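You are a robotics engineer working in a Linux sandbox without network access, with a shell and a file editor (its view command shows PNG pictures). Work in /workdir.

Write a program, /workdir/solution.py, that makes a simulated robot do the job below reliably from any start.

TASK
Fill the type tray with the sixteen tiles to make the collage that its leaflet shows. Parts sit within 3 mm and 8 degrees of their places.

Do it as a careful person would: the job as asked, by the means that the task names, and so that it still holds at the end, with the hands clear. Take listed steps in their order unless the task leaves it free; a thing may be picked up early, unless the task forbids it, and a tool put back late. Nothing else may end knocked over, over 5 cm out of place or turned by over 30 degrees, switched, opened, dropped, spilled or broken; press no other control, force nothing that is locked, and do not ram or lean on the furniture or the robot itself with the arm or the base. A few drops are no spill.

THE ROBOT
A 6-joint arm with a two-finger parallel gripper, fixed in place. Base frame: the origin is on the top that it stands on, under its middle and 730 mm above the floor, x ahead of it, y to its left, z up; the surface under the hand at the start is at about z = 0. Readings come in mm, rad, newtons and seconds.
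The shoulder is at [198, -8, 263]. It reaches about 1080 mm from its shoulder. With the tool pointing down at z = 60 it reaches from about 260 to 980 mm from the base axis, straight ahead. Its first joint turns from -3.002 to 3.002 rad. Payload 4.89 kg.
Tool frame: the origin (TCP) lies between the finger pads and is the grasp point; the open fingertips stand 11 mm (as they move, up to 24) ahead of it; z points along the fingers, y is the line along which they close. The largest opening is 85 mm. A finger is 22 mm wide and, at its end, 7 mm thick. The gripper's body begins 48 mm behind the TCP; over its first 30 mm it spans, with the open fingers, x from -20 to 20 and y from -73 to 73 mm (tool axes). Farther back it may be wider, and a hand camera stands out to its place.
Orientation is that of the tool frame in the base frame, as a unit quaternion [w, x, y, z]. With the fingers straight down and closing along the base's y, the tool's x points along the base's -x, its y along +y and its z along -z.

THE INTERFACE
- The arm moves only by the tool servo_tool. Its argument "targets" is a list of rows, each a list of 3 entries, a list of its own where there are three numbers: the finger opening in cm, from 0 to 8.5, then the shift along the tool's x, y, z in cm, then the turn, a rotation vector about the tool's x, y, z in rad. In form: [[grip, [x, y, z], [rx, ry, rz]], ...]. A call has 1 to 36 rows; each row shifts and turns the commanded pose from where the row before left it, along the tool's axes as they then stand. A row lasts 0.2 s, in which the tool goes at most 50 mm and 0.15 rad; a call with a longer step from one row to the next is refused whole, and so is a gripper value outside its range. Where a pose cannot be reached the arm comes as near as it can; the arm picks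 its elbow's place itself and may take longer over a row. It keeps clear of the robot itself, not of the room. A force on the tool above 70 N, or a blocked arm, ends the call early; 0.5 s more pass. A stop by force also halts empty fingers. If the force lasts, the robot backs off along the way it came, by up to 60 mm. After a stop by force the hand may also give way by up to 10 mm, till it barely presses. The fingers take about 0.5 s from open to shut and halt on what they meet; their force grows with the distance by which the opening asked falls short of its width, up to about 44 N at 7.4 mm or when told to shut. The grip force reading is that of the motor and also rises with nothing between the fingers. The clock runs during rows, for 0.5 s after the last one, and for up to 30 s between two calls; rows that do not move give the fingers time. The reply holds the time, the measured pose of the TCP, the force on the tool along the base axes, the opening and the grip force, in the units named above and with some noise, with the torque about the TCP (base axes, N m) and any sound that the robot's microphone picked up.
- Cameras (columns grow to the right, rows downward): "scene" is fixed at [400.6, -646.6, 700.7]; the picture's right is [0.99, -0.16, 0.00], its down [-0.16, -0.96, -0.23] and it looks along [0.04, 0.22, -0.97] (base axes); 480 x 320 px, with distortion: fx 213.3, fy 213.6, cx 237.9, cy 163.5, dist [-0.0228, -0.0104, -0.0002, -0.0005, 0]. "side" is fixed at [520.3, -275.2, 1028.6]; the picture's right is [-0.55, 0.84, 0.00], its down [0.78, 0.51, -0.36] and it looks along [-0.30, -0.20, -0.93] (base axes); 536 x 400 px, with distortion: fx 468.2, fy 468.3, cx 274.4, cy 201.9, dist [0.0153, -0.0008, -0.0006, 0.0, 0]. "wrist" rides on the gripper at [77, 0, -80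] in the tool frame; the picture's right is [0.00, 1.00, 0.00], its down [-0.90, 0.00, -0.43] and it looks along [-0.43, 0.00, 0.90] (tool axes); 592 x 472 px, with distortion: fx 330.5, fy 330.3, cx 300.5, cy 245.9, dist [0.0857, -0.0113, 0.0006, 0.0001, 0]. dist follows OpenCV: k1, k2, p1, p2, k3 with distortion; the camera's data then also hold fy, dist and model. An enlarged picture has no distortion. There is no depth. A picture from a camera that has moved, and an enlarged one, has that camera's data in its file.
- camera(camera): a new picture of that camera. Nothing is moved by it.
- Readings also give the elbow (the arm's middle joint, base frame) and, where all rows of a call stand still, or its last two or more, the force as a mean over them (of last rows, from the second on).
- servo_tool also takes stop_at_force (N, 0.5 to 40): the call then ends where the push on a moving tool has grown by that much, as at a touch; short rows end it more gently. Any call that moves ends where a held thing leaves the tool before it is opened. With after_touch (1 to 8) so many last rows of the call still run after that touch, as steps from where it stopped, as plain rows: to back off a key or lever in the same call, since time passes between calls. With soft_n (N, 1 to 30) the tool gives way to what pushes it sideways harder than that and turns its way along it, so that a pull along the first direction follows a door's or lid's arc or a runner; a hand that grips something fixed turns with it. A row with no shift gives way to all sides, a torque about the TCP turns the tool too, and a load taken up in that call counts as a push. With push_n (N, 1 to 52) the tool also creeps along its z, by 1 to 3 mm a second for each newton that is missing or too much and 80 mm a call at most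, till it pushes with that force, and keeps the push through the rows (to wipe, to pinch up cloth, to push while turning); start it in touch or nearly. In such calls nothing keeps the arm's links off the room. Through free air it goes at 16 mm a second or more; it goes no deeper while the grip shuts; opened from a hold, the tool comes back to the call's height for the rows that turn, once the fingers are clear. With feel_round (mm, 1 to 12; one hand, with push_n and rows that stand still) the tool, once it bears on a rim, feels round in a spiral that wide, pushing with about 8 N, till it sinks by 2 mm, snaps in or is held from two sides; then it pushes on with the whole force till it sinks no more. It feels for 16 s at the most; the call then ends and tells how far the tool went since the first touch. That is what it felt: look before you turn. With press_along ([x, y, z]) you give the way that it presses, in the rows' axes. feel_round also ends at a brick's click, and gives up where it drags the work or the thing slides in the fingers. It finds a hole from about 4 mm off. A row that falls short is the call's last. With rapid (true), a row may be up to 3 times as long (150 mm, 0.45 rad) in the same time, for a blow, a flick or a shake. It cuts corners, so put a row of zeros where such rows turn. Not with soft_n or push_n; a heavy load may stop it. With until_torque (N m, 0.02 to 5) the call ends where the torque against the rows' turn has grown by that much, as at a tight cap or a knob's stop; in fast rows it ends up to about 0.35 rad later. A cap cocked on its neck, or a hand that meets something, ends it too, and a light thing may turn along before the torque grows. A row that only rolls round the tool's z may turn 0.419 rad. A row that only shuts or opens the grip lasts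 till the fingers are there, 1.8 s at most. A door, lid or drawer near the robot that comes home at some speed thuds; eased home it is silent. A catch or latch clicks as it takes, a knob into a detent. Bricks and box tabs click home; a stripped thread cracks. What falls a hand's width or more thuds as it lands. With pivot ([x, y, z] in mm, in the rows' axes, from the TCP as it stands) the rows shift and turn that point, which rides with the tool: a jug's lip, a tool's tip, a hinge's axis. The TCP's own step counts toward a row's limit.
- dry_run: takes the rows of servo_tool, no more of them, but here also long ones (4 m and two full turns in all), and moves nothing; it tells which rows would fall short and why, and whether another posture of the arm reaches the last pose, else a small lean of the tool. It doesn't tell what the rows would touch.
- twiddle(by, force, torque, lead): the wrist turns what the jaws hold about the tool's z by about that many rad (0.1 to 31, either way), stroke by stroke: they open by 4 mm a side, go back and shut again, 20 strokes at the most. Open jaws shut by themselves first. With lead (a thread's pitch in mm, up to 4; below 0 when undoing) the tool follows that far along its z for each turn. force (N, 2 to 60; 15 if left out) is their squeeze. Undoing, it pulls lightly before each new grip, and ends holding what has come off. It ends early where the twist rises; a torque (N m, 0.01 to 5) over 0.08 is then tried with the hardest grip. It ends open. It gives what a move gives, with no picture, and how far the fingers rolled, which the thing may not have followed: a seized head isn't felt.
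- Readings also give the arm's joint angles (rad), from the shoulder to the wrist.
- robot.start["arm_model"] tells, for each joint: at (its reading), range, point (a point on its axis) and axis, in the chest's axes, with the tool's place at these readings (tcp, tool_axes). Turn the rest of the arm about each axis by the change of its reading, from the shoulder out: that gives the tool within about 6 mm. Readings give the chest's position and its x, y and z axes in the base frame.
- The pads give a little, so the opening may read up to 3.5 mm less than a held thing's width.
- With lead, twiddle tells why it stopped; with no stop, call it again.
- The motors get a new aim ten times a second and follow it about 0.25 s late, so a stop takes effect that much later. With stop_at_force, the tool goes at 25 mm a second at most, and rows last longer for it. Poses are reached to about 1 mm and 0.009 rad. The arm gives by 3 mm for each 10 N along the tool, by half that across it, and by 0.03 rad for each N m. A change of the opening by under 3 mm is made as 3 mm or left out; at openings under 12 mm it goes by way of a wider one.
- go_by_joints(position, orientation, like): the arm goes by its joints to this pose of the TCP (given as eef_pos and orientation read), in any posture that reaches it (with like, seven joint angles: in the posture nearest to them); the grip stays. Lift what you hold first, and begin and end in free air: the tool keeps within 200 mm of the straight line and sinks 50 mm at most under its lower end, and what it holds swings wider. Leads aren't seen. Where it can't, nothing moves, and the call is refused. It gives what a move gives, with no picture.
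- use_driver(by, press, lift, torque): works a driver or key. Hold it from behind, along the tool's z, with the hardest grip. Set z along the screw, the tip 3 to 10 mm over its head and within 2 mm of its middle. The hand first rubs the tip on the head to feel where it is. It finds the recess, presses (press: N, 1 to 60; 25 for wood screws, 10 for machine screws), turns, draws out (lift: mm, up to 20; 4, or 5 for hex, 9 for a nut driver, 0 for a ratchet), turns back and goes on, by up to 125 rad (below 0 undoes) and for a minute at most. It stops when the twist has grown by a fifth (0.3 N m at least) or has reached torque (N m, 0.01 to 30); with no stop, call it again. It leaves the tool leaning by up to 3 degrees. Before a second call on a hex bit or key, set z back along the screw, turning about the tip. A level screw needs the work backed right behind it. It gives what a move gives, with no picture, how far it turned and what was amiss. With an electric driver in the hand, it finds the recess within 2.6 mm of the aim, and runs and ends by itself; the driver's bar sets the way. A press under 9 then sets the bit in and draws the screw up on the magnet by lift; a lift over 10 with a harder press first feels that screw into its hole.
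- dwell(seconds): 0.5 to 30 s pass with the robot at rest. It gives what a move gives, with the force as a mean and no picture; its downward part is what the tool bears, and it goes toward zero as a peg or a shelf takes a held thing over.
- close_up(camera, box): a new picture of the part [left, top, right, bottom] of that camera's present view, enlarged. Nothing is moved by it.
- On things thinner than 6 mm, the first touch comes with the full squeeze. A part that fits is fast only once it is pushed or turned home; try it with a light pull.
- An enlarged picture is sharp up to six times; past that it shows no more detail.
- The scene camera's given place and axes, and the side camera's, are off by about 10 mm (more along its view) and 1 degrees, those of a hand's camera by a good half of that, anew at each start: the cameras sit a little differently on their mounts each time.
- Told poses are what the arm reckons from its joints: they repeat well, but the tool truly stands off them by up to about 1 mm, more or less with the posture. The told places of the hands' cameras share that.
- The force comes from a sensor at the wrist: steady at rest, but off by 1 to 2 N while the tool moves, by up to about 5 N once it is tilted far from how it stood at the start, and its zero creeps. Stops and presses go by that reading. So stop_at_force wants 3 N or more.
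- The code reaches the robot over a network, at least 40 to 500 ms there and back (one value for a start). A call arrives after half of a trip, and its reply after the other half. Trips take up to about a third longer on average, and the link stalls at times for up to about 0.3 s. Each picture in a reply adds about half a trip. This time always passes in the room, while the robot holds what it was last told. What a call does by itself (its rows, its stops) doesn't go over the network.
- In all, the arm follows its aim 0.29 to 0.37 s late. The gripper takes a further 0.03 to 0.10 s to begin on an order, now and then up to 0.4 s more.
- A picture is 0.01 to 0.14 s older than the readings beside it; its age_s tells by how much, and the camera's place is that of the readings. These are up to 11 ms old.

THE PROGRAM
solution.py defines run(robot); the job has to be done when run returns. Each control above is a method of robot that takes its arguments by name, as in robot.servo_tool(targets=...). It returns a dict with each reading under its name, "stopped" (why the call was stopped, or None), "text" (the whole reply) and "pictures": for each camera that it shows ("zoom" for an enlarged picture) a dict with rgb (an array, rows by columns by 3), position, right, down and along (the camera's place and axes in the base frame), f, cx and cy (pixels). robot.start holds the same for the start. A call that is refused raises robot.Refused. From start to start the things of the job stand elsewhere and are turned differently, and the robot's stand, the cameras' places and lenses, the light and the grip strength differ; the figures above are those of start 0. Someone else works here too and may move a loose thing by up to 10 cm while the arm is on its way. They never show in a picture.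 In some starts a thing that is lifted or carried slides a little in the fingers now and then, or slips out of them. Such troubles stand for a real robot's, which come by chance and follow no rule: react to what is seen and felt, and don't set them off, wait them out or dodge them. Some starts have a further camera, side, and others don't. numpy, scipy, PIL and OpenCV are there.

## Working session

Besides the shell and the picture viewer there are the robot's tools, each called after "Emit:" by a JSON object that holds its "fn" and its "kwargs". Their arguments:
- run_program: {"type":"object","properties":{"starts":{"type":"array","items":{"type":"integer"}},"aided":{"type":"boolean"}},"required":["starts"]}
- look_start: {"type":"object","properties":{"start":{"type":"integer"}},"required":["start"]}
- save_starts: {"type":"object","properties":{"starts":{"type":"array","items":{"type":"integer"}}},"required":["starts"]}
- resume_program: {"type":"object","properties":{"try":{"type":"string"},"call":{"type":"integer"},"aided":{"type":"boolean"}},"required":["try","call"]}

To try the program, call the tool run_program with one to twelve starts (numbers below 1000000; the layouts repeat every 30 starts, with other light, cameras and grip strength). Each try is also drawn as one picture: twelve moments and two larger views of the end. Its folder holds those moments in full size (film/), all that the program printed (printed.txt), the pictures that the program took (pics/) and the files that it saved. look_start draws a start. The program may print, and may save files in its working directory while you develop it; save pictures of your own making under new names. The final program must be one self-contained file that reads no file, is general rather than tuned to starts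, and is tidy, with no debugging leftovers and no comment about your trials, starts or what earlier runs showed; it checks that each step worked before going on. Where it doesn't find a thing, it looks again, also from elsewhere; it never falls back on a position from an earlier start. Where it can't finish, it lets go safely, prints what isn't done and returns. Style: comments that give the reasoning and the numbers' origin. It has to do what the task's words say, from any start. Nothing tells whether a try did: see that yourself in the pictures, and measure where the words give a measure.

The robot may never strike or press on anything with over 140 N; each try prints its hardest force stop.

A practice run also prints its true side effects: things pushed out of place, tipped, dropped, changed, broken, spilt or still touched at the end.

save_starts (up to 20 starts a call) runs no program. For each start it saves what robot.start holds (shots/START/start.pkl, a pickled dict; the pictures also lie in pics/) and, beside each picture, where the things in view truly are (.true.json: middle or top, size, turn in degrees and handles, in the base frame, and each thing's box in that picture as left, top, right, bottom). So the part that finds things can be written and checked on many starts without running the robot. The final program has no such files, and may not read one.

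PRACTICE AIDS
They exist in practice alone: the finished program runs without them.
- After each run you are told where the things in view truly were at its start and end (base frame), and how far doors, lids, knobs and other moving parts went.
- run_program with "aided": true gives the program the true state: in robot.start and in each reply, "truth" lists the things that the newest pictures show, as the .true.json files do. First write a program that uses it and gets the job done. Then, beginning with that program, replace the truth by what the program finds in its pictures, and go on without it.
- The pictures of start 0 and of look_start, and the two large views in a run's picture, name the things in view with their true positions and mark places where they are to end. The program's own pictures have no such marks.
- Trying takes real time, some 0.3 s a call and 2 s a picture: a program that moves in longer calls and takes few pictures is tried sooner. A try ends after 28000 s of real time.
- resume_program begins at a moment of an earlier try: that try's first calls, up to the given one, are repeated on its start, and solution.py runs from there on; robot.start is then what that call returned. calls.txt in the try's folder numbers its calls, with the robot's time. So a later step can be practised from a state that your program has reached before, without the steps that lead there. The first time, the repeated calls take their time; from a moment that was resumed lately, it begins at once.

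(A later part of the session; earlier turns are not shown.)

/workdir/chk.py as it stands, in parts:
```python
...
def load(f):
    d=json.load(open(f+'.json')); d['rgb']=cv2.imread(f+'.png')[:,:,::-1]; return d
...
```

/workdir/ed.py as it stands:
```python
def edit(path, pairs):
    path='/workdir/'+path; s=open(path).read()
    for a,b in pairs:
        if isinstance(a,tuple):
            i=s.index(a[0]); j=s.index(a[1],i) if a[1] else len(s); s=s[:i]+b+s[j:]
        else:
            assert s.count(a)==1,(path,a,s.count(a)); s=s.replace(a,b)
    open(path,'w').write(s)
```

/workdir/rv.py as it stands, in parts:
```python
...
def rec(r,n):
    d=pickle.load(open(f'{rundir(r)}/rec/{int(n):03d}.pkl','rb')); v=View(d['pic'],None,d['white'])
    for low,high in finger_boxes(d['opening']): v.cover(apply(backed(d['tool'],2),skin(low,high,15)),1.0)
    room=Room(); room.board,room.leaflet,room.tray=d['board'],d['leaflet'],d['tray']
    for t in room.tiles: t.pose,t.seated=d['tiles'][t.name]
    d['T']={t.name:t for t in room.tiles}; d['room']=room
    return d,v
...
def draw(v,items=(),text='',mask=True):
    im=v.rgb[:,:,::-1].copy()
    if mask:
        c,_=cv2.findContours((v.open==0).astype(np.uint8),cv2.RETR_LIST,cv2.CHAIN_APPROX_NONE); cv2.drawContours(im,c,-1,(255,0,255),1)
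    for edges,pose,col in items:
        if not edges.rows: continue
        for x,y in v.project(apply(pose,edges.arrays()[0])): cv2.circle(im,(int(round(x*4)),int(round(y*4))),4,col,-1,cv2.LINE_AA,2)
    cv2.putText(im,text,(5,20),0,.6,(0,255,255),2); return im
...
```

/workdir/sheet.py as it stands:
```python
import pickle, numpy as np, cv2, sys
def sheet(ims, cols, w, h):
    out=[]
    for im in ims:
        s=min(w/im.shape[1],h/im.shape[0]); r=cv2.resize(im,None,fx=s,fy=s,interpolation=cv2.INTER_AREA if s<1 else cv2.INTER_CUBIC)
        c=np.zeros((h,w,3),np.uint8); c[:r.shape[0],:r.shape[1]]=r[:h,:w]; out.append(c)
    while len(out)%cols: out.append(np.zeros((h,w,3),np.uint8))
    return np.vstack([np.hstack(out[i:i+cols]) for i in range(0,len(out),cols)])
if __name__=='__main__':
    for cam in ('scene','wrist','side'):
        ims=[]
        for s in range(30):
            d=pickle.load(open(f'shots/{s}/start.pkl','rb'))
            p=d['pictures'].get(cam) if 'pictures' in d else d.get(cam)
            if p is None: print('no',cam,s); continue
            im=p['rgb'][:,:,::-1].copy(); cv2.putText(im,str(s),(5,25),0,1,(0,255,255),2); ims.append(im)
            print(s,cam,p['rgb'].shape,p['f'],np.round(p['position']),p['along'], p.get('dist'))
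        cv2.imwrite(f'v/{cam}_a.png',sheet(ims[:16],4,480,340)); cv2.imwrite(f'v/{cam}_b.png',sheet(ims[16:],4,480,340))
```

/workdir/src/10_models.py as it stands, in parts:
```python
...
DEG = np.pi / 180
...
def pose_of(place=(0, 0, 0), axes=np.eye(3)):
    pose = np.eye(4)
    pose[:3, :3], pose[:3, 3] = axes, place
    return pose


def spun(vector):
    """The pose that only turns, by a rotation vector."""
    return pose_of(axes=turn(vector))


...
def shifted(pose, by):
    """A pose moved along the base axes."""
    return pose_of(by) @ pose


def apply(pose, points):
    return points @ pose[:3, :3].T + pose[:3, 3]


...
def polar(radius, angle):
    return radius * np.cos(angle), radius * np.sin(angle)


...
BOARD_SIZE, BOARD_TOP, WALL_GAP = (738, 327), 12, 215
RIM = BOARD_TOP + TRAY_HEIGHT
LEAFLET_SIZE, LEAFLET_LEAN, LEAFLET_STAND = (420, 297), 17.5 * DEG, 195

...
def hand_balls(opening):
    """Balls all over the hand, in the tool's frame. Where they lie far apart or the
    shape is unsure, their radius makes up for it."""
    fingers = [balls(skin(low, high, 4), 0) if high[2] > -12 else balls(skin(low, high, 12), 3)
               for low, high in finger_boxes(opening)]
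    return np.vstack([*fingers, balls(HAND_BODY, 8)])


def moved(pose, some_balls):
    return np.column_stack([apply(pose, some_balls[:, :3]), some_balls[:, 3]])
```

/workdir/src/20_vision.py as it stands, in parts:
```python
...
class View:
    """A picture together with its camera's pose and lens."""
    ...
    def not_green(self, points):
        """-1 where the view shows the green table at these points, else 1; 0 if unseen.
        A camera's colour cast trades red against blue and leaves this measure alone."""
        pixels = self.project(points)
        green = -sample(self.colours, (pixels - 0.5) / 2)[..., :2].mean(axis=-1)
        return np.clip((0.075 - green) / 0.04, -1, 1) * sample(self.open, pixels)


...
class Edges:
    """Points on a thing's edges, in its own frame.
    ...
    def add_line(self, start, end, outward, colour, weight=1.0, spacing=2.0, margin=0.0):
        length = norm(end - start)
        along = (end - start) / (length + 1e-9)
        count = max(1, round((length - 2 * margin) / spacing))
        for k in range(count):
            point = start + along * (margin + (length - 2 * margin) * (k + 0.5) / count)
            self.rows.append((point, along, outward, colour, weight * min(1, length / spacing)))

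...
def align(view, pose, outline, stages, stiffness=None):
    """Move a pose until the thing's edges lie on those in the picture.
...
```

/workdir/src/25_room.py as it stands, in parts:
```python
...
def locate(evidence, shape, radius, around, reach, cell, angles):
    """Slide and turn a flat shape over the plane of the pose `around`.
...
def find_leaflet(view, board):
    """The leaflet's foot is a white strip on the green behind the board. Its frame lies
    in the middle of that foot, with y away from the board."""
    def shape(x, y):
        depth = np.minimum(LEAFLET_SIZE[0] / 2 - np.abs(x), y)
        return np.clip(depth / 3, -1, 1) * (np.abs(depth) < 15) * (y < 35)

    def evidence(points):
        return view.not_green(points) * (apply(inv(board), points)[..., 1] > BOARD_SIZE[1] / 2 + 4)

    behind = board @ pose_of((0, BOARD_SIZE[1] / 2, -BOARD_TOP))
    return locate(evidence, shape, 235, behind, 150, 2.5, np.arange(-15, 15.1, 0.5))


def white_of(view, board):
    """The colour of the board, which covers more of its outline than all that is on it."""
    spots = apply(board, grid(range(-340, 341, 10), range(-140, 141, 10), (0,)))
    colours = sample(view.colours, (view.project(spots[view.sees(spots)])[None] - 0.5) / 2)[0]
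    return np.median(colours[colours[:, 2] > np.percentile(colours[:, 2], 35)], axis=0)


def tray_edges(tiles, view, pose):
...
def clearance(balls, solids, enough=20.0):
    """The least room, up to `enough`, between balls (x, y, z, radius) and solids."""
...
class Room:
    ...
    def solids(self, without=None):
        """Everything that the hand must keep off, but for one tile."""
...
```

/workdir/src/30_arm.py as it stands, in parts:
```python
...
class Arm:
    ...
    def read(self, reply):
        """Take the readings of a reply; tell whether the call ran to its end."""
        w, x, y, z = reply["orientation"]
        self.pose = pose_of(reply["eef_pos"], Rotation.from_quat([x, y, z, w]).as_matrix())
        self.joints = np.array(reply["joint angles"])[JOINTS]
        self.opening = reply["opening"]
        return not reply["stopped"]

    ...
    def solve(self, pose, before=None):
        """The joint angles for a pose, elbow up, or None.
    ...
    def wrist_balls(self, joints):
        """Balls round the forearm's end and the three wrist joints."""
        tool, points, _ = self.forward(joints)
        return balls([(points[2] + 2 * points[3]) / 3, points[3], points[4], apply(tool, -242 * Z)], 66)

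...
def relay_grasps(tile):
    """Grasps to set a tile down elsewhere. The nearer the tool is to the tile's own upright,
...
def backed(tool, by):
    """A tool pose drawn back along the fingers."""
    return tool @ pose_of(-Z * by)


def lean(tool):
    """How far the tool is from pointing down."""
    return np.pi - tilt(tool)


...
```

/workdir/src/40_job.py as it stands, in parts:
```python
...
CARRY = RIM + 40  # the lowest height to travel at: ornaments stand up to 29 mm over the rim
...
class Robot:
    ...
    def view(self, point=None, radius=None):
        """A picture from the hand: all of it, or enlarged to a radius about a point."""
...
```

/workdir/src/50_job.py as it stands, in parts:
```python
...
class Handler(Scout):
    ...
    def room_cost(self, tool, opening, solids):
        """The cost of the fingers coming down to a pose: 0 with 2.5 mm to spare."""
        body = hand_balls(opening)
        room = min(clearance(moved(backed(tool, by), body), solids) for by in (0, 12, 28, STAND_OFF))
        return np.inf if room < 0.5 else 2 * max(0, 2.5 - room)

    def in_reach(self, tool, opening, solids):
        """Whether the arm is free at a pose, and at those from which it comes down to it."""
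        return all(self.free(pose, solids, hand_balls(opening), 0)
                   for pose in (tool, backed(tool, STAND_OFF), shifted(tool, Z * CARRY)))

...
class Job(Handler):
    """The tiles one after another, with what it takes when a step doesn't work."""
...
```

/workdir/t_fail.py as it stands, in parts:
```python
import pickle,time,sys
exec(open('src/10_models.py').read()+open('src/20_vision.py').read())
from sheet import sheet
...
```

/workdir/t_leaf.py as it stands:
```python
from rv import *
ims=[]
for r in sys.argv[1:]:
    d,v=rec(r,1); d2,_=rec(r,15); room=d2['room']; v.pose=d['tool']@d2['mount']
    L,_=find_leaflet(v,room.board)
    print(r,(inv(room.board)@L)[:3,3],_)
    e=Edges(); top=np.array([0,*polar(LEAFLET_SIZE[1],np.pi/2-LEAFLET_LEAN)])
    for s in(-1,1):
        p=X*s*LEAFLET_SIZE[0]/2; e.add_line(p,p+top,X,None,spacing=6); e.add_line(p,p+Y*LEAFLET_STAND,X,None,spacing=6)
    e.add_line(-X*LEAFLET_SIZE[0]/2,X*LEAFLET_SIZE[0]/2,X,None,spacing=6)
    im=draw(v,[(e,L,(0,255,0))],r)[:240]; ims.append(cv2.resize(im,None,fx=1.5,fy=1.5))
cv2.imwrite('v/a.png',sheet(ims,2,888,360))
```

View /workdir/v/a.png

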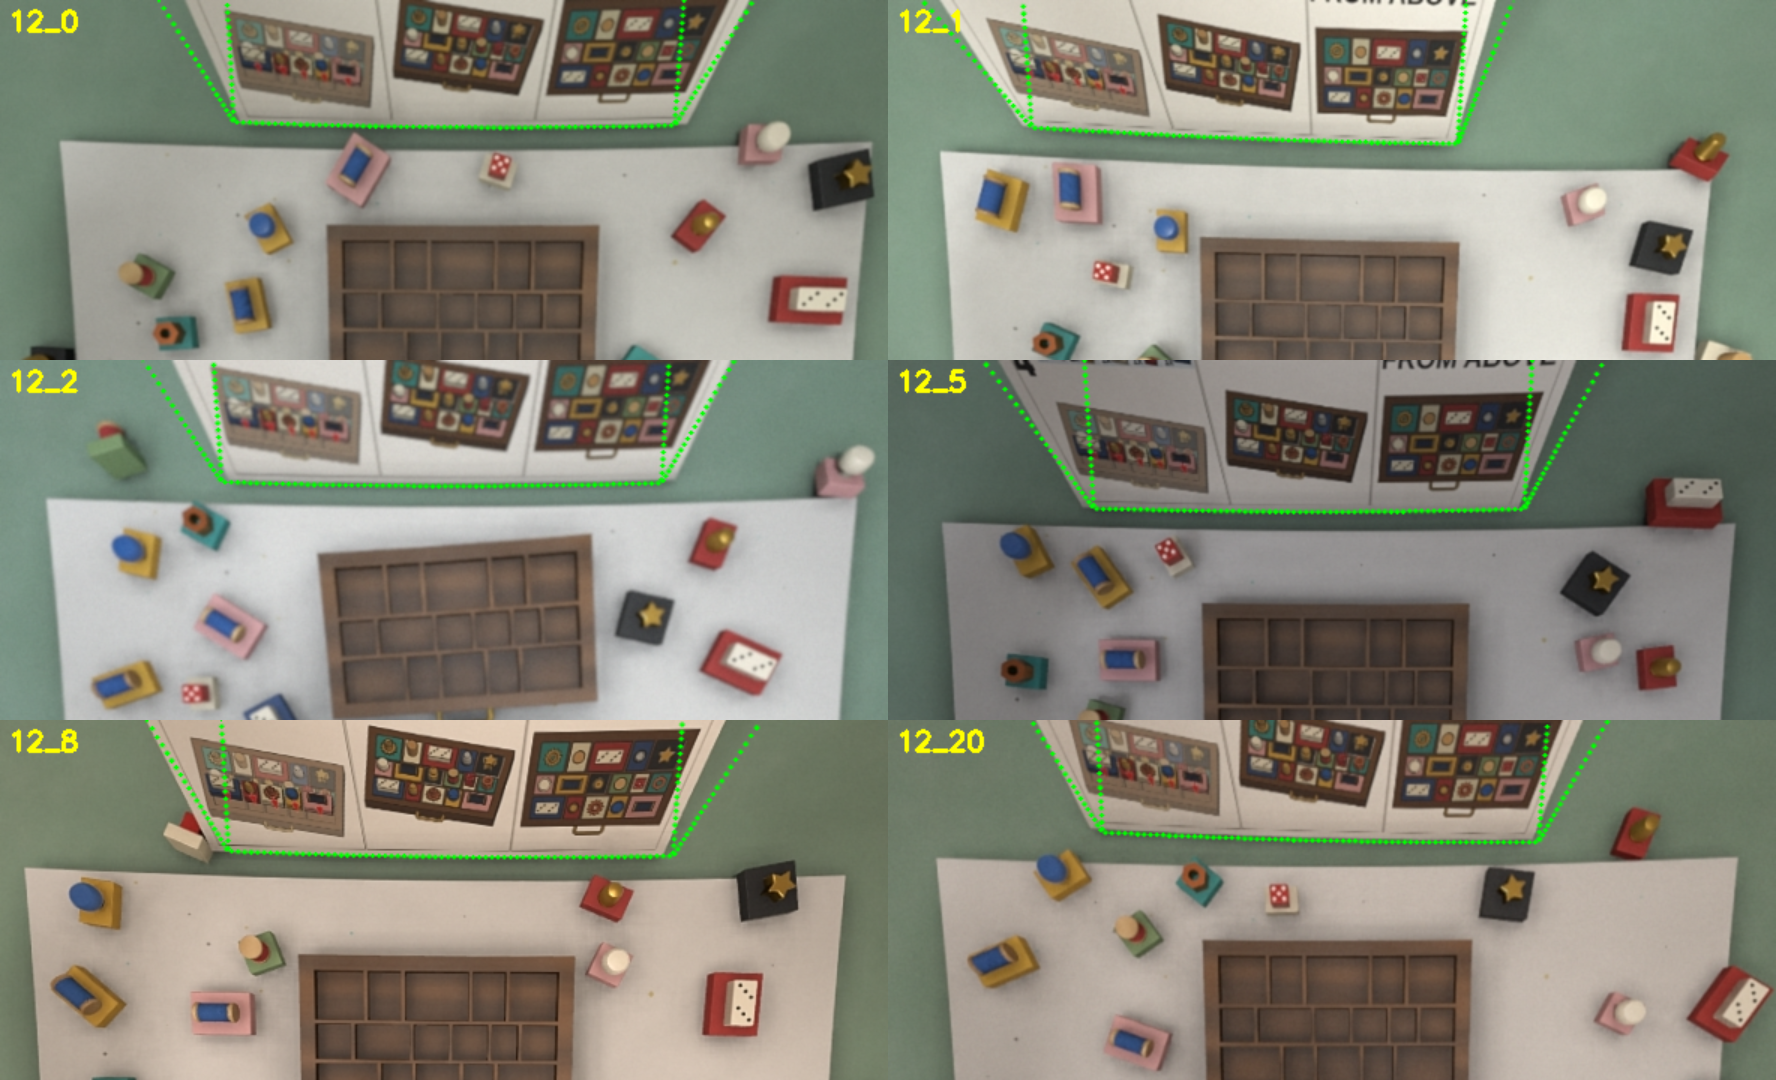

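```bash
cd /workdir && cat > t_leaf2.py <<'EOF'
from rv import *
ims=[]
def edges_of(W,lean):
    e=Edges(); top=np.array([0,*polar(150,np.pi/2-lean)])
    for s in(-1,1):
        p=X*s*W/2; e.add_line(p,p+top,X*s,'board',spacing=4)
    e.add_line(-X*W/2,X*W/2,-Y,'board',spacing=8)
    return e
for r in sys.argv[1:]:
    d,v=rec(r,1); d2,_=rec(r,15); room=d2['room']; v.pose=d['tool']@d2['mount']; v.white=d2['white']
    L0,_=find_leaflet(v,room.board)
    res=[]
    for W in (416,418,420,422,424,426,428):
      for ln in (12,15,17.5,20):
        L,s=align(v,L0,lambda *a:edges_of(W,ln*DEG),((24,True),(10,True),(4,False),(2,False)),(.01,.01,1e3,1e7,1e7,3))
        res.append((round(s,2),W,ln,(inv(room.board)@L)[:3,3],L))
    res.sort(key=lambda x:-x[0]); print(r,(inv(room.board)@L0)[:3,3],[x[:4] for x in res[:5]])
    _,W,ln,_,L=res[0]
    im=draw(v,[(edges_of(W,ln*DEG),L,(0,255,0))],r)[:240]; ims.append(cv2.resize(im,None,fx=1.5,fy=1.5))
cv2.imwrite('v/a.png',sheet(ims,2,888,360))
EOF
python t_leaf2.py 12_0 12_1 12_2 12_5 12_8 12_20 | sed 's/np.float64//g; s/array//g'
```

```text
12_0 [-10.  188.5 -12. ] [((0.58), 422, 20, ([ -1.26, 188.64, -12.  ])), ((0.57), 416, 20, ([ -1.57, 188.64, -12.  ])), ((0.55), 418, 20, ([ -1.36, 188.64, -12.  ])), ((0.55), 420, 20, ([ -2.31, 188.65, -12.  ])), ((0.54), 416, 17.5, ([ -2.38, 188.63, -12.  ]))]
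12_1 [-82.5 193.5 -12. ] [((0.54), 418, 20, ([-87.55, 193.42, -12.  ])), ((0.53), 416, 20, ([-87.29, 193.43, -12.  ])), ((0.53), 420, 20, ([-88.53, 193.43, -12.  ])), ((0.5), 420, 17.5, ([-88.79, 193.42, -12.  ])), ((0.5), 422, 20, ([-88.89, 193.45, -12.  ]))]
12_2 [-10.  188.5 -12. ] [((0.57), 420, 20, ([ -1.  , 190.68, -12.  ])), ((0.56), 418, 20, ([  0.05, 190.67, -12.  ])), ((0.56), 422, 20, ([ -0.88, 190.68, -12.  ])), ((0.55), 416, 17.5, ([ -2.01, 190.67, -12.  ])), ((0.55), 418, 17.5, ([ -1.68, 190.67, -12.  ]))]
12_5 [-25.  188.5 -12. ] [((0.52), 416, 15, ([-24.27, 188.63, -12.  ])), ((0.48), 424, 15, ([-28.46, 188.62, -12.  ])), ((0.44), 424, 12, ([-28.12, 188.6 , -12.  ])), ((0.44), 426, 12, ([-29.08, 188.61, -12.  ])), ((0.43), 428, 12, ([-20.92, 188.57, -12.  ]))]
12_8 [ 12.5 191.  -12. ] [((0.56), 416, 20, ([  1.2 , 191.04, -12.  ])), ((0.55), 418, 20, ([  2.26, 191.05, -12.  ])), ((0.52), 416, 17.5, ([  3.47, 191.05, -12.  ])), ((0.52), 420, 20, ([  1.78, 191.05, -12.  ])), ((0.51), 418, 17.5, ([  2.97, 191.05, -12.  ]))]
12_20 [-15. 191. -12.] [((0.6), 422, 20, ([-23.46, 193.58, -12.  ])), ((0.59), 418, 20, ([-23.41, 193.57, -12.  ])), ((0.57), 416, 20, ([-23.07, 193.56, -12.  ])), ((0.57), 422, 17.5, ([-22.9 , 193.58, -12.  ])), ((0.57), 428, 17.5, ([-16.27, 193.44, -12.  ]))]
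```

View /workdir/v/a.png

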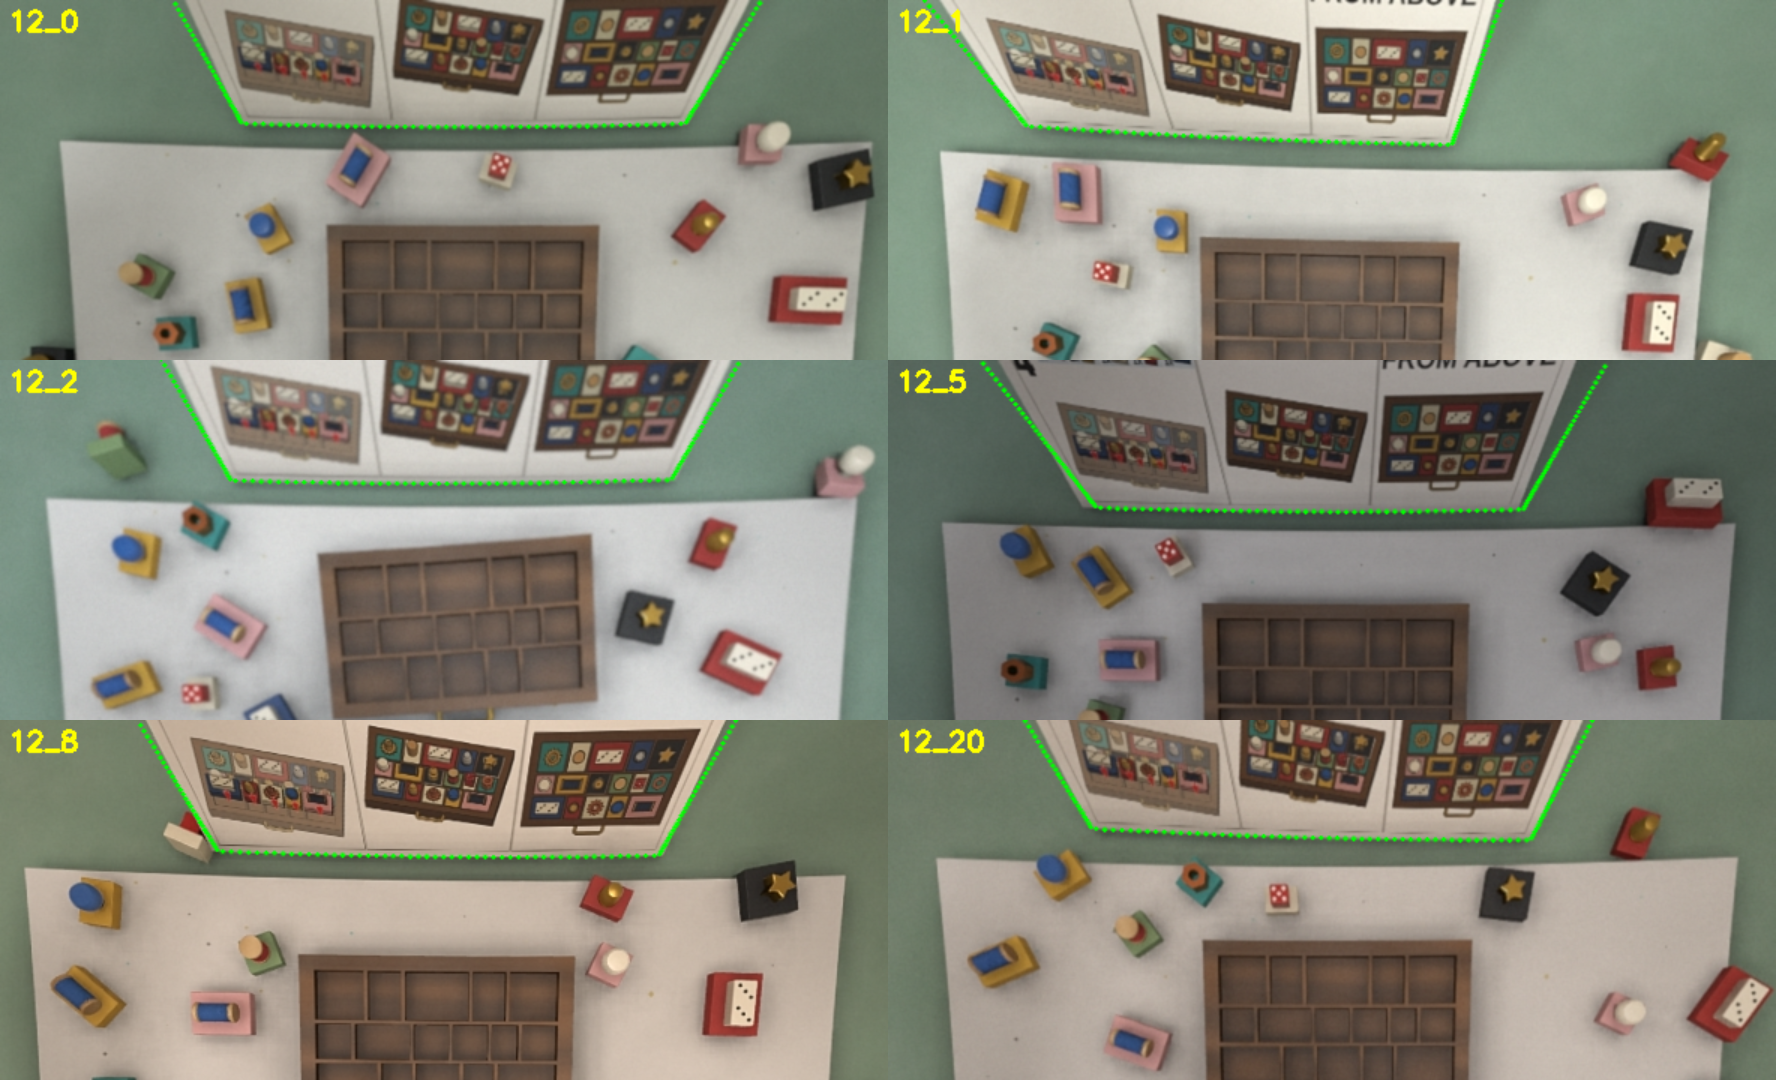

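```bash
cd /workdir && cat > t_leaf2.py <<'EOF'
from rv import *
for r in sys.argv[1:]:
    d,v=rec(r,1); d2,_=rec(r,15); room=d2['room']; v.pose=d['tool']@d2['mount']; v.white=d2['white']
    L0,_=find_leaflet(v,room.board)
    res=[]
    for W in (414,417,420,423):
      for ln in (15,17.5,20,22.5,25):
        def shape(x, y):
            depth = np.minimum(W / 2 - np.abs(x), y)
            return np.clip(depth / 2, -1, 1) * (np.abs(depth) < 10) * (y < 100)
        sheet_=L0@spun(X*(90-ln)*DEG)
        L,s=locate(v.not_green,shape,235,sheet_,30,1.25,[0])
        res.append((round(float(s),3),W,ln,(inv(room.board)@L)[:3,3]))
    res.sort(key=lambda x:-x[0]); print(r,(inv(room.board)@L0)[:3,3],[x[:4] for x in res[:3]],[x for x in res if x[1:3]==(420,20)])
EOF
python t_leaf2.py 12_0 12_1 12_2 12_5 12_8 12_20 | sed 's/np.float64//g; s/array//g'
```

```text
12_0 [-10.  188.5 -12. ] [(0.923, 420, 25, ([ -1.25, 188.5 , -12.  ])), (0.91, 423, 25, ([ -1.25, 188.5 , -12.  ])), (0.904, 417, 25, ([ -1.25, 188.5 , -12.  ]))] [(0.865, 420, 20, ([ -1.25, 188.5 , -12.  ]))]
12_1 [-82.5 193.5 -12. ] [(0.921, 420, 25, ([-87.5 , 193.02, -13.13])), (0.909, 417, 25, ([-86.25, 193.  , -13.13])), (0.907, 423, 25, ([-87.5 , 193.02, -13.13]))] [(0.863, 420, 20, ([-86.25, 193.11, -13.17]))]
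12_2 [-10.  188.5 -12. ] [(0.929, 420, 25, ([ -1.25, 189.03, -10.87])), (0.917, 423, 25, ([ -1.25, 189.03, -10.87])), (0.911, 417, 22.5, ([ -1.25, 188.98, -10.85]))] [(0.874, 420, 20, ([ -1.25, 188.93, -10.83]))]
12_5 [-25.  188.5 -12. ] [(0.901, 423, 25, ([-32.5 , 187.44, -14.27])), (0.897, 420, 25, ([-32.5 , 187.44, -14.27])), (0.885, 420, 22.5, ([-32.5 , 187.54, -14.31]))] [(0.858, 420, 20, ([-32.5 , 187.64, -14.35]))]
12_8 [ 12.5 191.  -12. ] [(0.876, 420, 25, ([  1.25, 190.47, -13.13])), (0.865, 423, 25, ([  0.  , 190.47, -13.13])), (0.862, 417, 22.5, ([  1.25, 190.52, -13.15]))] [(0.827, 420, 20, ([  1.25, 190.57, -13.17]))]
12_20 [-15. 191. -12.] [(0.935, 420, 25, ([-22.49, 191.66, -10.87])), (0.923, 417, 22.5, ([-22.49, 191.61, -10.85])), (0.923, 417, 25, ([-22.49, 191.66, -10.87]))] [(0.878, 420, 20, ([-22.49, 191.56, -10.83]))]
```

```bash
cd /workdir && sed -i 's/(15,17.5,20,22.5,25)/(22.5,25,27.5,30,32.5,35)/; s/(420,20)/(420,25)/' t_leaf2.py && python t_leaf2.py 12_0 12_1 12_2 12_5 12_8 12_20 | sed 's/np.float64//g; s/array//g' | cut -c1-200
cat > /tmp/d2.py <<'EOF'
import sys; sys.path.insert(0,'/workdir')
from rv import *
d2,_=rec('12_0',15); room=d2['room']; L=room.board@pose_of((-1.25,188.5,-12))
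ims=[]
def E(ln,st):
    e=Edges(); top=np.array([0,*polar(297,np.pi/2-ln*DEG)])
    for s in(-1,1):
        p=X*s*210; e.add_line(p,p+top,X,None,spacing=6); e.add_line(p+top,p+Y*st,X,None,spacing=6); e.add_line(p,p+Y*st,X,None,spacing=6)
    e.add_line(-X*210,X*210,X,None,spacing=6); e.add_line(top-X*210,top+X*210,X,None,spacing=6); return e
st=pickle.load(open('shots/0/start.pkl','rb'))
for k in ('scene','side'):
    v=View(st['pictures'][k]); ims.append(draw(v,[(E(17.5,195),L,(0,0,255)),(E(25,195),L,(0,255,0))],k))
for n in (14,15,16,17):
    d,v=rec('12_0',n); ims.append(draw(v,[(E(17.5,195),L,(0,0,255)),(E(25,195),L,(0,255,0))],str(n)))
cv2.imwrite('v/a.png',sheet(ims,3,592,476))
EOF
python /tmp/d2.py
```

```text
12_0 [-10.  188.5 -12. ] [(0.935, 423, 30, ([ -1.25, 188.5 , -12.  ])), (0.934, 423, 27.5, ([ -1.25, 188.5 , -12.  ])), (0.923, 420, 25, ([ -1.25, 188.5 , -12.  ]))] [(0.923, 420, 25, ([ -1.25, 188.5 
12_1 [-82.5 193.5 -12. ] [(0.939, 423, 30, ([-87.51, 192.92, -13.08])), (0.934, 423, 27.5, ([-87.5 , 192.97, -13.11])), (0.928, 420, 27.5, ([-87.5 , 192.97, -13.11]))] [(0.921, 420, 25, ([-87.5 , 193.
12_2 [-10.  188.5 -12. ] [(0.939, 423, 27.5, ([ -1.25, 189.08, -10.89])), (0.938, 423, 30, ([ -1.25, 189.12, -10.92])), (0.929, 420, 25, ([ -1.25, 189.03, -10.87]))] [(0.929, 420, 25, ([ -1.25, 189.03
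12_5 [-25.  188.5 -12. ] [(0.915, 423, 27.5, ([-32.5 , 187.35, -14.22])), (0.903, 423, 30, ([-32.5 , 187.87, -13.08])), (0.901, 423, 25, ([-32.5 , 187.44, -14.27]))] [(0.897, 420, 25, ([-32.5 , 187.44
12_8 [ 12.5 191.  -12. ] [(0.882, 423, 27.5, ([  0.  , 190.42, -13.11])), (0.876, 420, 25, ([  1.25, 190.47, -13.13])), (0.872, 423, 30, ([  0.  , 190.37, -13.08]))] [(0.876, 420, 25, ([  1.25, 190.47
12_20 [-15. 191. -12.] [(0.94, 423, 30, ([-23.74, 191.78, -10.92])), (0.939, 423, 27.5, ([-23.74, 191.73, -10.89])), (0.935, 420, 25, ([-22.49, 191.66, -10.87]))] [(0.935, 420, 25, ([-22.49, 191.66, -
```

View /workdir/v/a.png

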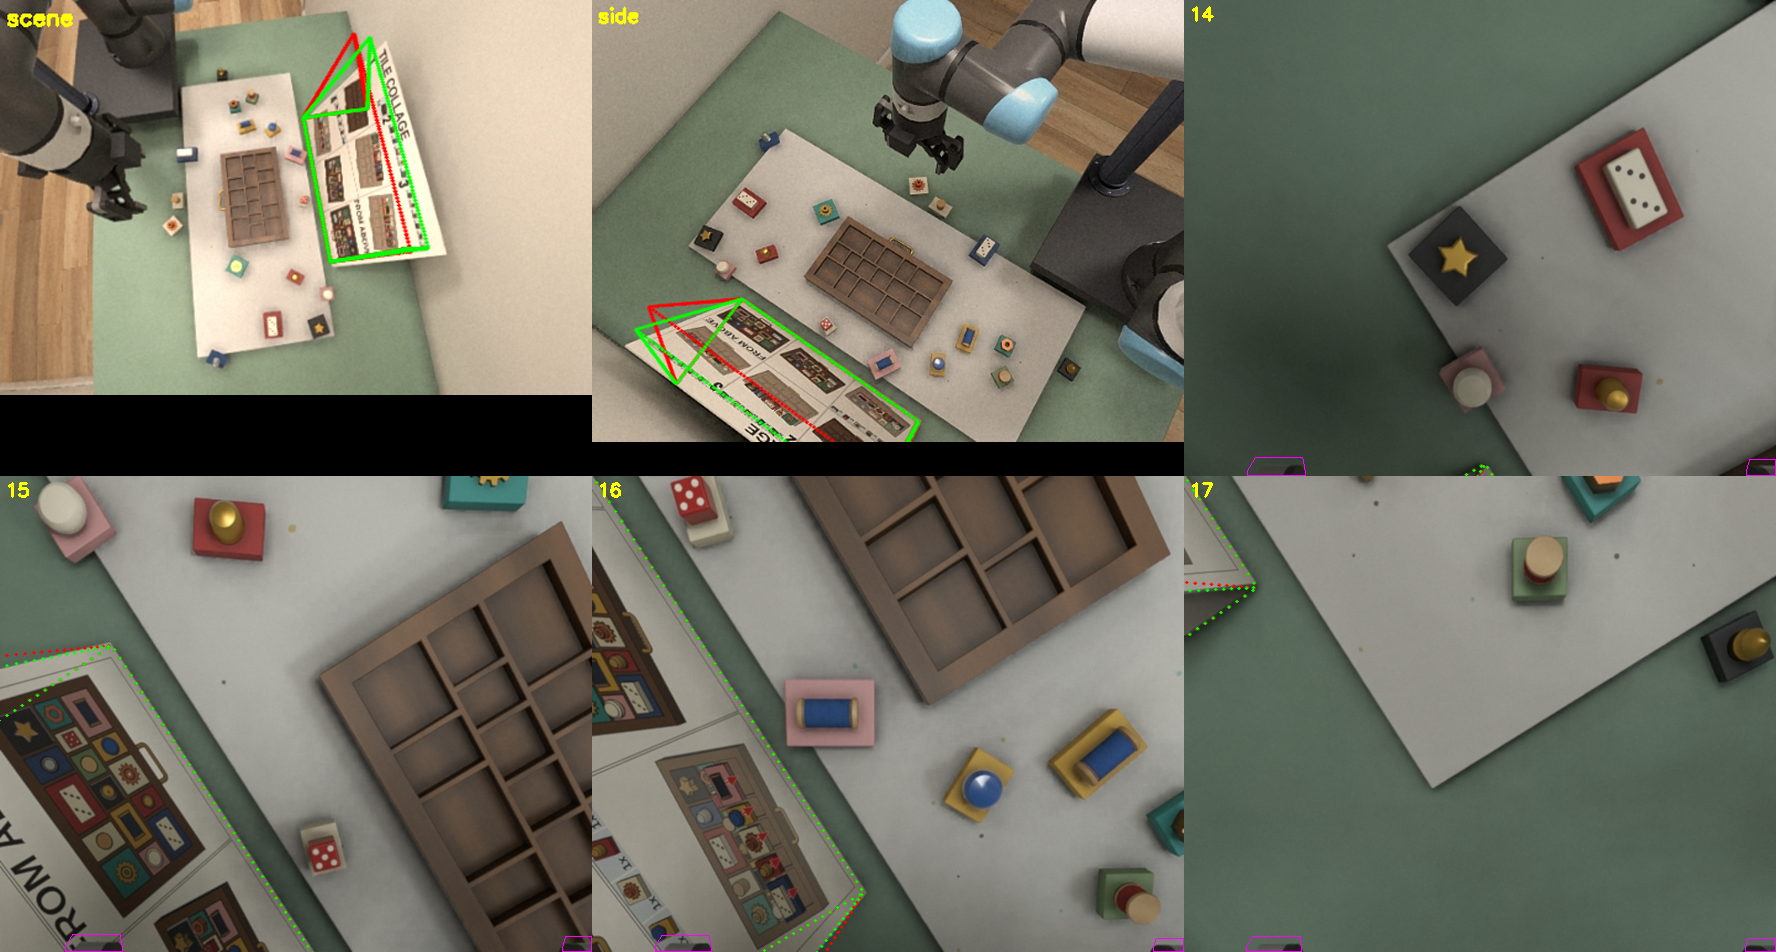

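```bash
cd /workdir && cat > /tmp/d2.py <<'EOF'
import sys; sys.path.insert(0,'/workdir')
from rv import *
ims=[]
def E(ln,ll,st):
    e=Edges(); top=np.array([0,*polar(ll,np.pi/2-ln*DEG)])
    for s in(-1,1):
        p=X*s*211; e.add_line(p,p+top,X,None,spacing=12); e.add_line(p,p+Y*st,X,None,spacing=12)
    e.add_line(-X*211,X*211,X,None,spacing=12); e.add_line(top-X*211,top+X*211,X,None,spacing=12); return e
for r,off in (('12_0',(-1.25,188.5)),('12_1',(-87.5,193)),('12_2',(-1.25,189)),('12_5',(-32.5,188)),('12_8',(0,190.5)),('12_20',(-23.7,191.8))):
    d2,_=rec(r,15); room=d2['room']; L=room.board@pose_of((*off,-12))
    st=pickle.load(open(f'shots/{r[3:]}/start.pkl','rb'))
    for k in ('scene','side'):
        if k in st['pictures']:
            v=View(st['pictures'][k]); ims.append(draw(v,[(E(28,297,195),L,(0,0,255)),(E(28,330,195),L,(0,255,0))],r+k))
cv2.imwrite('v/a.png',sheet(ims[:9],3,592,440))
EOF
python /tmp/d2.py
```

```text
(no output)
```

View /workdir/v/a.png

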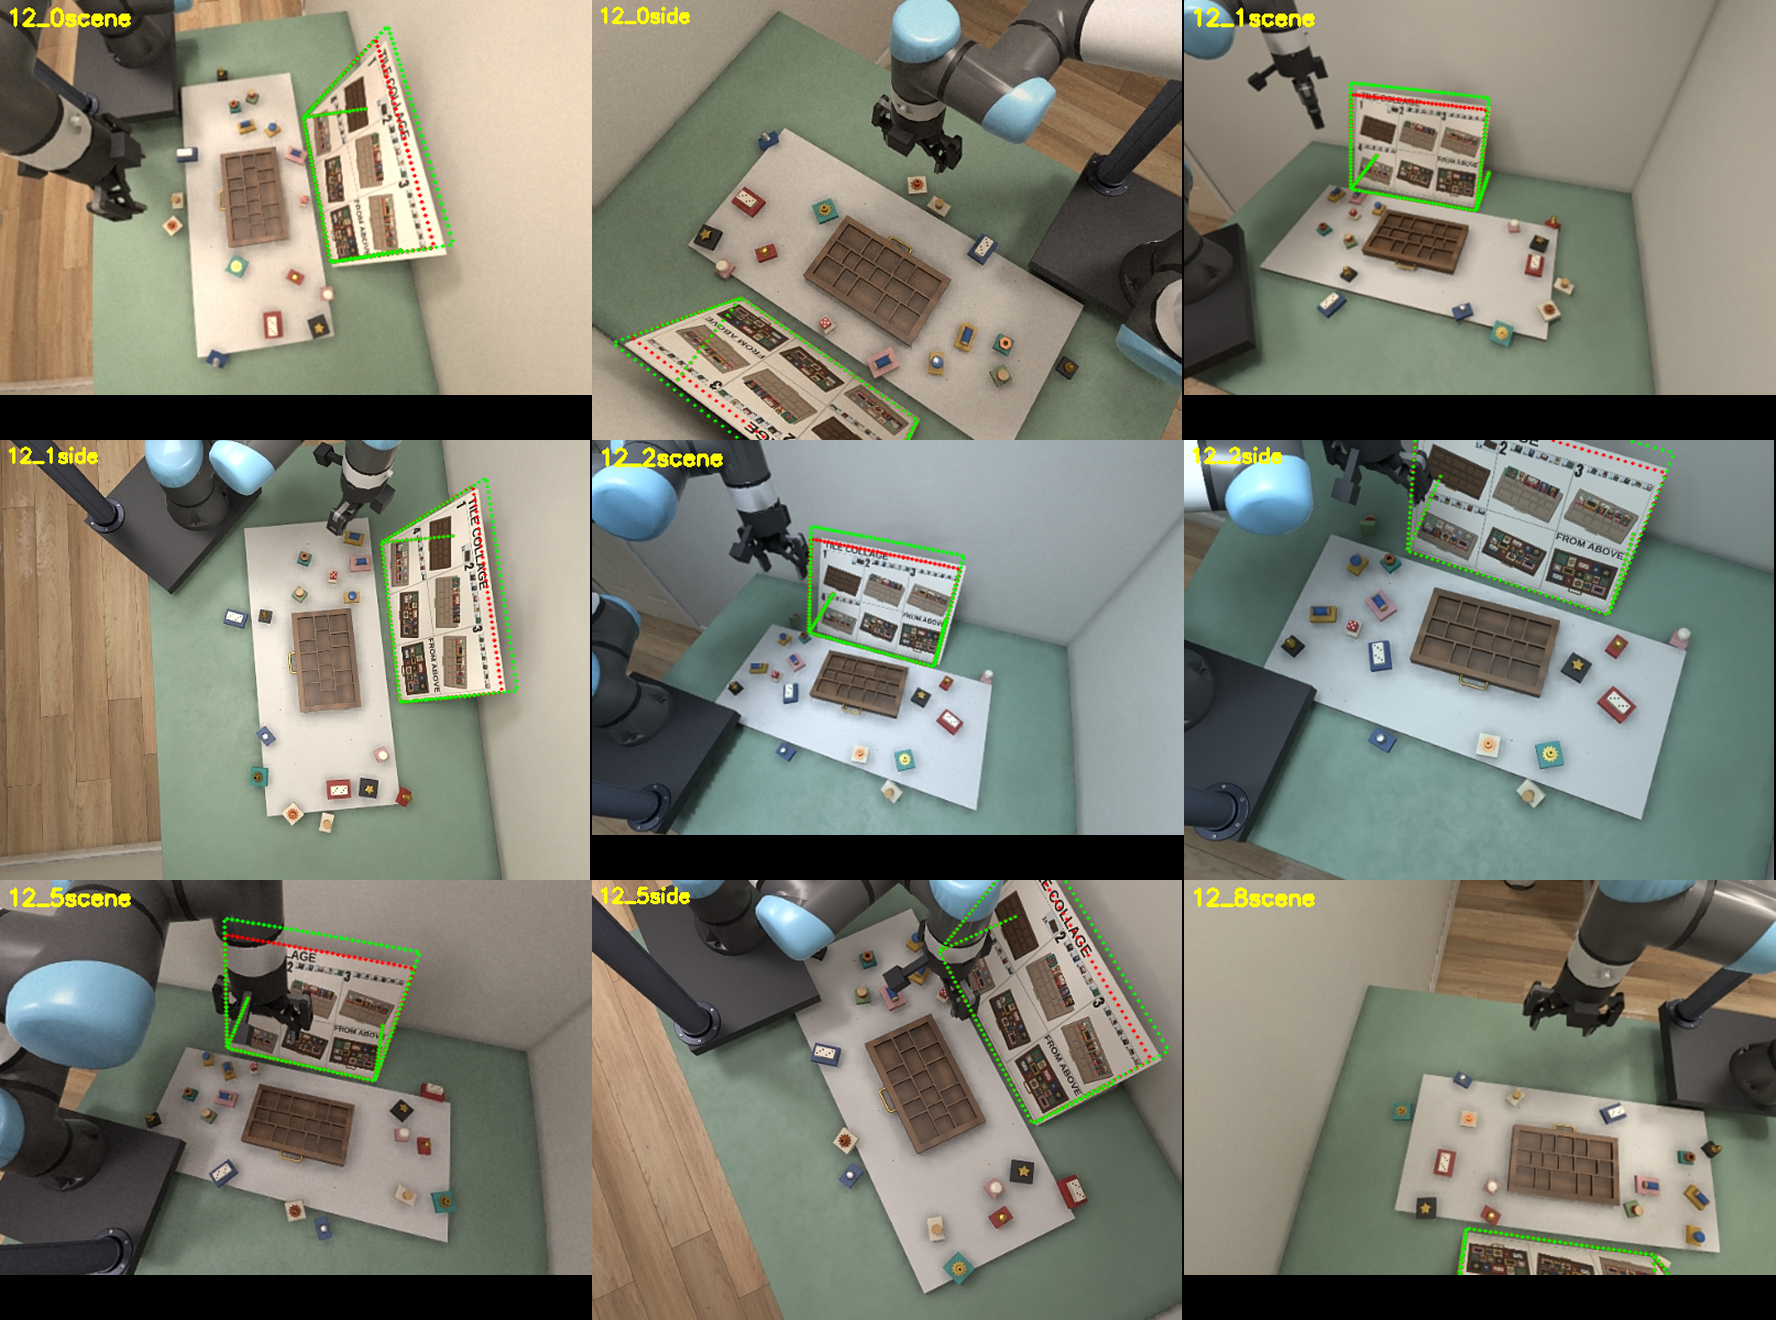

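```bash
cd /workdir && cat > /tmp/e2.py <<'EOF'
exec(open('/workdir/ed.py').read())
edit('src/10_models.py',[("(420, 297), 17.5 * DEG, 195","(423, 315), 28 * DEG, 190")])
edit('src/25_room.py',[(('''    """The leaflet's foot is a white strip''','def white_of'),
'''    """The leaflet's foot is a white strip on the green behind the board. Its frame lies
    in the middle of that foot, with y away from the board. Its sides are then found in
    the plane of the sheet, which leans back."""
    def shape(length):
        def weights(x, y):
            depth = np.minimum(LEAFLET_SIZE[0] / 2 - np.abs(x), y)
            return np.clip(depth / 3, -1, 1) * (np.abs(depth) < 15) * (y < length)
        return weights

    def evidence(points):
        return view.not_green(points) * (apply(inv(board), points)[..., 1] > BOARD_SIZE[1] / 2 + 4)

    behind = board @ pose_of((0, BOARD_SIZE[1] / 2, -BOARD_TOP))
    foot, score = locate(evidence, shape(35), 235, behind, 150, 2.5, np.arange(-15, 15.1, 0.5))
    sheet = foot @ spun(X * (np.pi / 2 - LEAFLET_LEAN))
    found, _ = locate(evidence, shape(100), 235, sheet, 30, 1.25, [0])
    return foot @ pose_of(X * (inv(sheet) @ found)[0, 3]), score


''')])
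EOF
python /tmp/e2.py && python t_leaf.py 12_0 12_1 12_2 12_5 12_8 12_20 && cat > /tmp/d.py <<'EOF'
import sys; sys.path.insert(0,'/workdir')
from rv import *
d,v=rec('12_8',53); t=d['T']['cream die']; room=d['room']; room.leaflet=room.board@pose_of((0,191,-12))
st=pickle.load(open('shots/8/start.pkl','rb'))
class R: start=st
J=Job(R); J.room=room
S=room.solids(t)
out=[]
for g in relay_grasps(t):
    tool=t.pose@g.pose
    if lean(tool)<70*DEG:
        c=[min(clearance(moved(backed(tool,by),hand_balls(g.width+7)),[s]) for by in (0,12,28,55)) for s in S[:4]]
        out.append((min(c),g.cost,lean(tool)/DEG,np.array(c),(inv(room.leaflet)@tool)[:3,:].T.ravel(),J.arm.solve(tool) is not None, J.in_reach(tool,g.width+7,S[1:2])))
for o in sorted(out,key=lambda o:-o[0])[:12]: print(*[np.round(x,1) if not isinstance(x,bool) else x for x in o])
EOF
python /tmp/d.py
```

```text
12_0 [ -1.25 188.5  -12.  ] 0.8951144
12_1 [-87.5  193.52 -12.  ] 0.9149624
12_2 [ -1.25 188.5  -12.  ] 0.9107913
12_5 [-32.5 188.5 -12. ] 0.85616803
12_8 [  0. 191. -12.] 0.8888533
12_20 [-23.75 191.07 -12.  ] 0.9034374
6.1 17.0 58.1 [ 9.1 20.   7.   6.1] [   0.2    0.5    0.8    0.9   -0.4   -0.     0.3    0.8   -0.5 -231.1   -9.4   30.2] True False
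3.8 16.0 48.1 [ 8.8 20.   3.8  8.3] [   0.2    0.6    0.7    0.9   -0.4   -0.     0.3    0.7   -0.7 -229.9   -6.3   31.9] True False
1.0 15.0 38.1 [ 9.1 20.   1.   9.9] [   0.3    0.7    0.6    0.9   -0.4   -0.     0.2    0.6   -0.8 -228.6   -3.1   33.4] True False
1.0 15.0 38.1 [ 9.1 20.   1.   3.6] [  -0.3   -0.7   -0.6   -0.9    0.4    0.     0.2    0.6   -0.8 -228.6   -3.1   33.4] True False
-0.4 16.0 58.1 [-0.2 20.   4.3 -0.4] [   0.2    0.5    0.8    0.9   -0.4   -0.     0.3    0.8   -0.5 -231.8  -11.2   20.9] True False
-0.5 15.0 48.1 [-0.5 20.   1.1  2.1] [   0.2    0.6    0.7    0.9   -0.4   -0.     0.3    0.7   -0.7 -230.6   -8.1   22.6] True False
-0.8 18.0 68.1 [ 9.7 20.   7.8 -0.8] [   0.1    0.3    0.9    0.9   -0.4   -0.     0.3    0.9   -0.4 -232.1  -12.1   28.3] False False
-1.3 14.0 28.1 [ 9.7 20.  -1.3 11. ] [  -0.3   -0.8   -0.5   -0.9    0.4    0.     0.2    0.4   -0.9 -227.4    0.2   34.5] True False
-1.3 14.0 28.1 [ 9.7 20.  -1.3 11. ] [   0.3    0.8    0.5    0.9   -0.4   -0.     0.2    0.4   -0.9 -227.4    0.2   34.5] True False
-1.7 14.0 38.1 [-0.2 20.  -1.7  4. ] [   0.3    0.7    0.6    0.9   -0.4   -0.     0.2    0.6   -0.8 -229.4   -4.9   24.1] True False
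-3.0 13.0 18.1 [10.7 20.  -3.  12.2] [  -0.3   -0.9   -0.3   -0.9    0.4    0.     0.1    0.3   -1.  -226.1    3.4   35.3] True True
-4.0 13.0 28.1 [ 0.4 20.  -4.   6.6] [   0.3    0.8    0.5    0.9   -0.4   -0.     0.2    0.4   -0.9 -228.1   -1.7   25.2] True False
```

```bash
cd /workdir && cat >> /tmp/d.py <<'EOF'
print(J.arm.limits.T)
for g in relay_grasps(t):
    tool=t.pose@g.pose
    if lean(tool)<60*DEG and J.room_cost(tool,g.width+7,S)<np.inf:
        print(g.cost,round(lean(tool)/DEG))
        for p in (tool,backed(tool,55),shifted(tool,Z*CARRY)):
            j=J.arm.solve(p); print('   ',j,None if j is None else ([round(clearance(J.arm.wrist_balls(j),[s]),1) for s in S[:7]], J.arm.wrist_balls(j)[:,:3].round().tolist()))
EOF
python /tmp/d.py | tail -18 | sed 's/np.float64//g'
```

```text
[[-2.   -1.66  0.03 -1.15 -2.97 -3.05]
 [ 2.97  1.95  2.86  4.76  2.97  3.05]]
15.0 38
    [-0.93  0.83  2.53  3.95  1.24  2.69] ([20.0, (2.6), 20.0, 20.0, 20.0, 20.0, 20.0], [[219.0, -200.0, 296.0], [202.0, -178.0, 169.0], [304.0, -101.0, 169.0], [354.0, -168.0, 224.0]])
    None None
    None None
16.0 48
    [-0.99  1.03  2.55  4.31  1.12  2.7 ] ([20.0, (-39.0), 20.0, 20.0, 20.0, 20.0, 20.0], [[205.0, -209.0, 245.0], [175.0, -163.0, 127.0], [281.0, -94.0, 127.0], [322.0, -156.0, 194.0]])
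    None None
    None None
17.0 58
    [-1.06  1.23  2.51  4.64  1.    2.73] ([(14.3), (-60.2), 20.0, (2.3), 20.0, 20.0, 20.0], [[190.0, -217.0, 188.0], [154.0, -153.0, 80.0], [265.0, -90.0, 80.0], [295.0, -145.0, 158.0]])
    None None
    None None
15.0 38
    [-0.93  0.83  2.53  3.95  1.24 -0.45] ([20.0, (2.7), 20.0, 20.0, 20.0, 20.0, 20.0], [[219.0, -200.0, 296.0], [202.0, -178.0, 169.0], [304.0, -102.0, 169.0], [354.0, -168.0, 224.0]])
    None None
    None None
```

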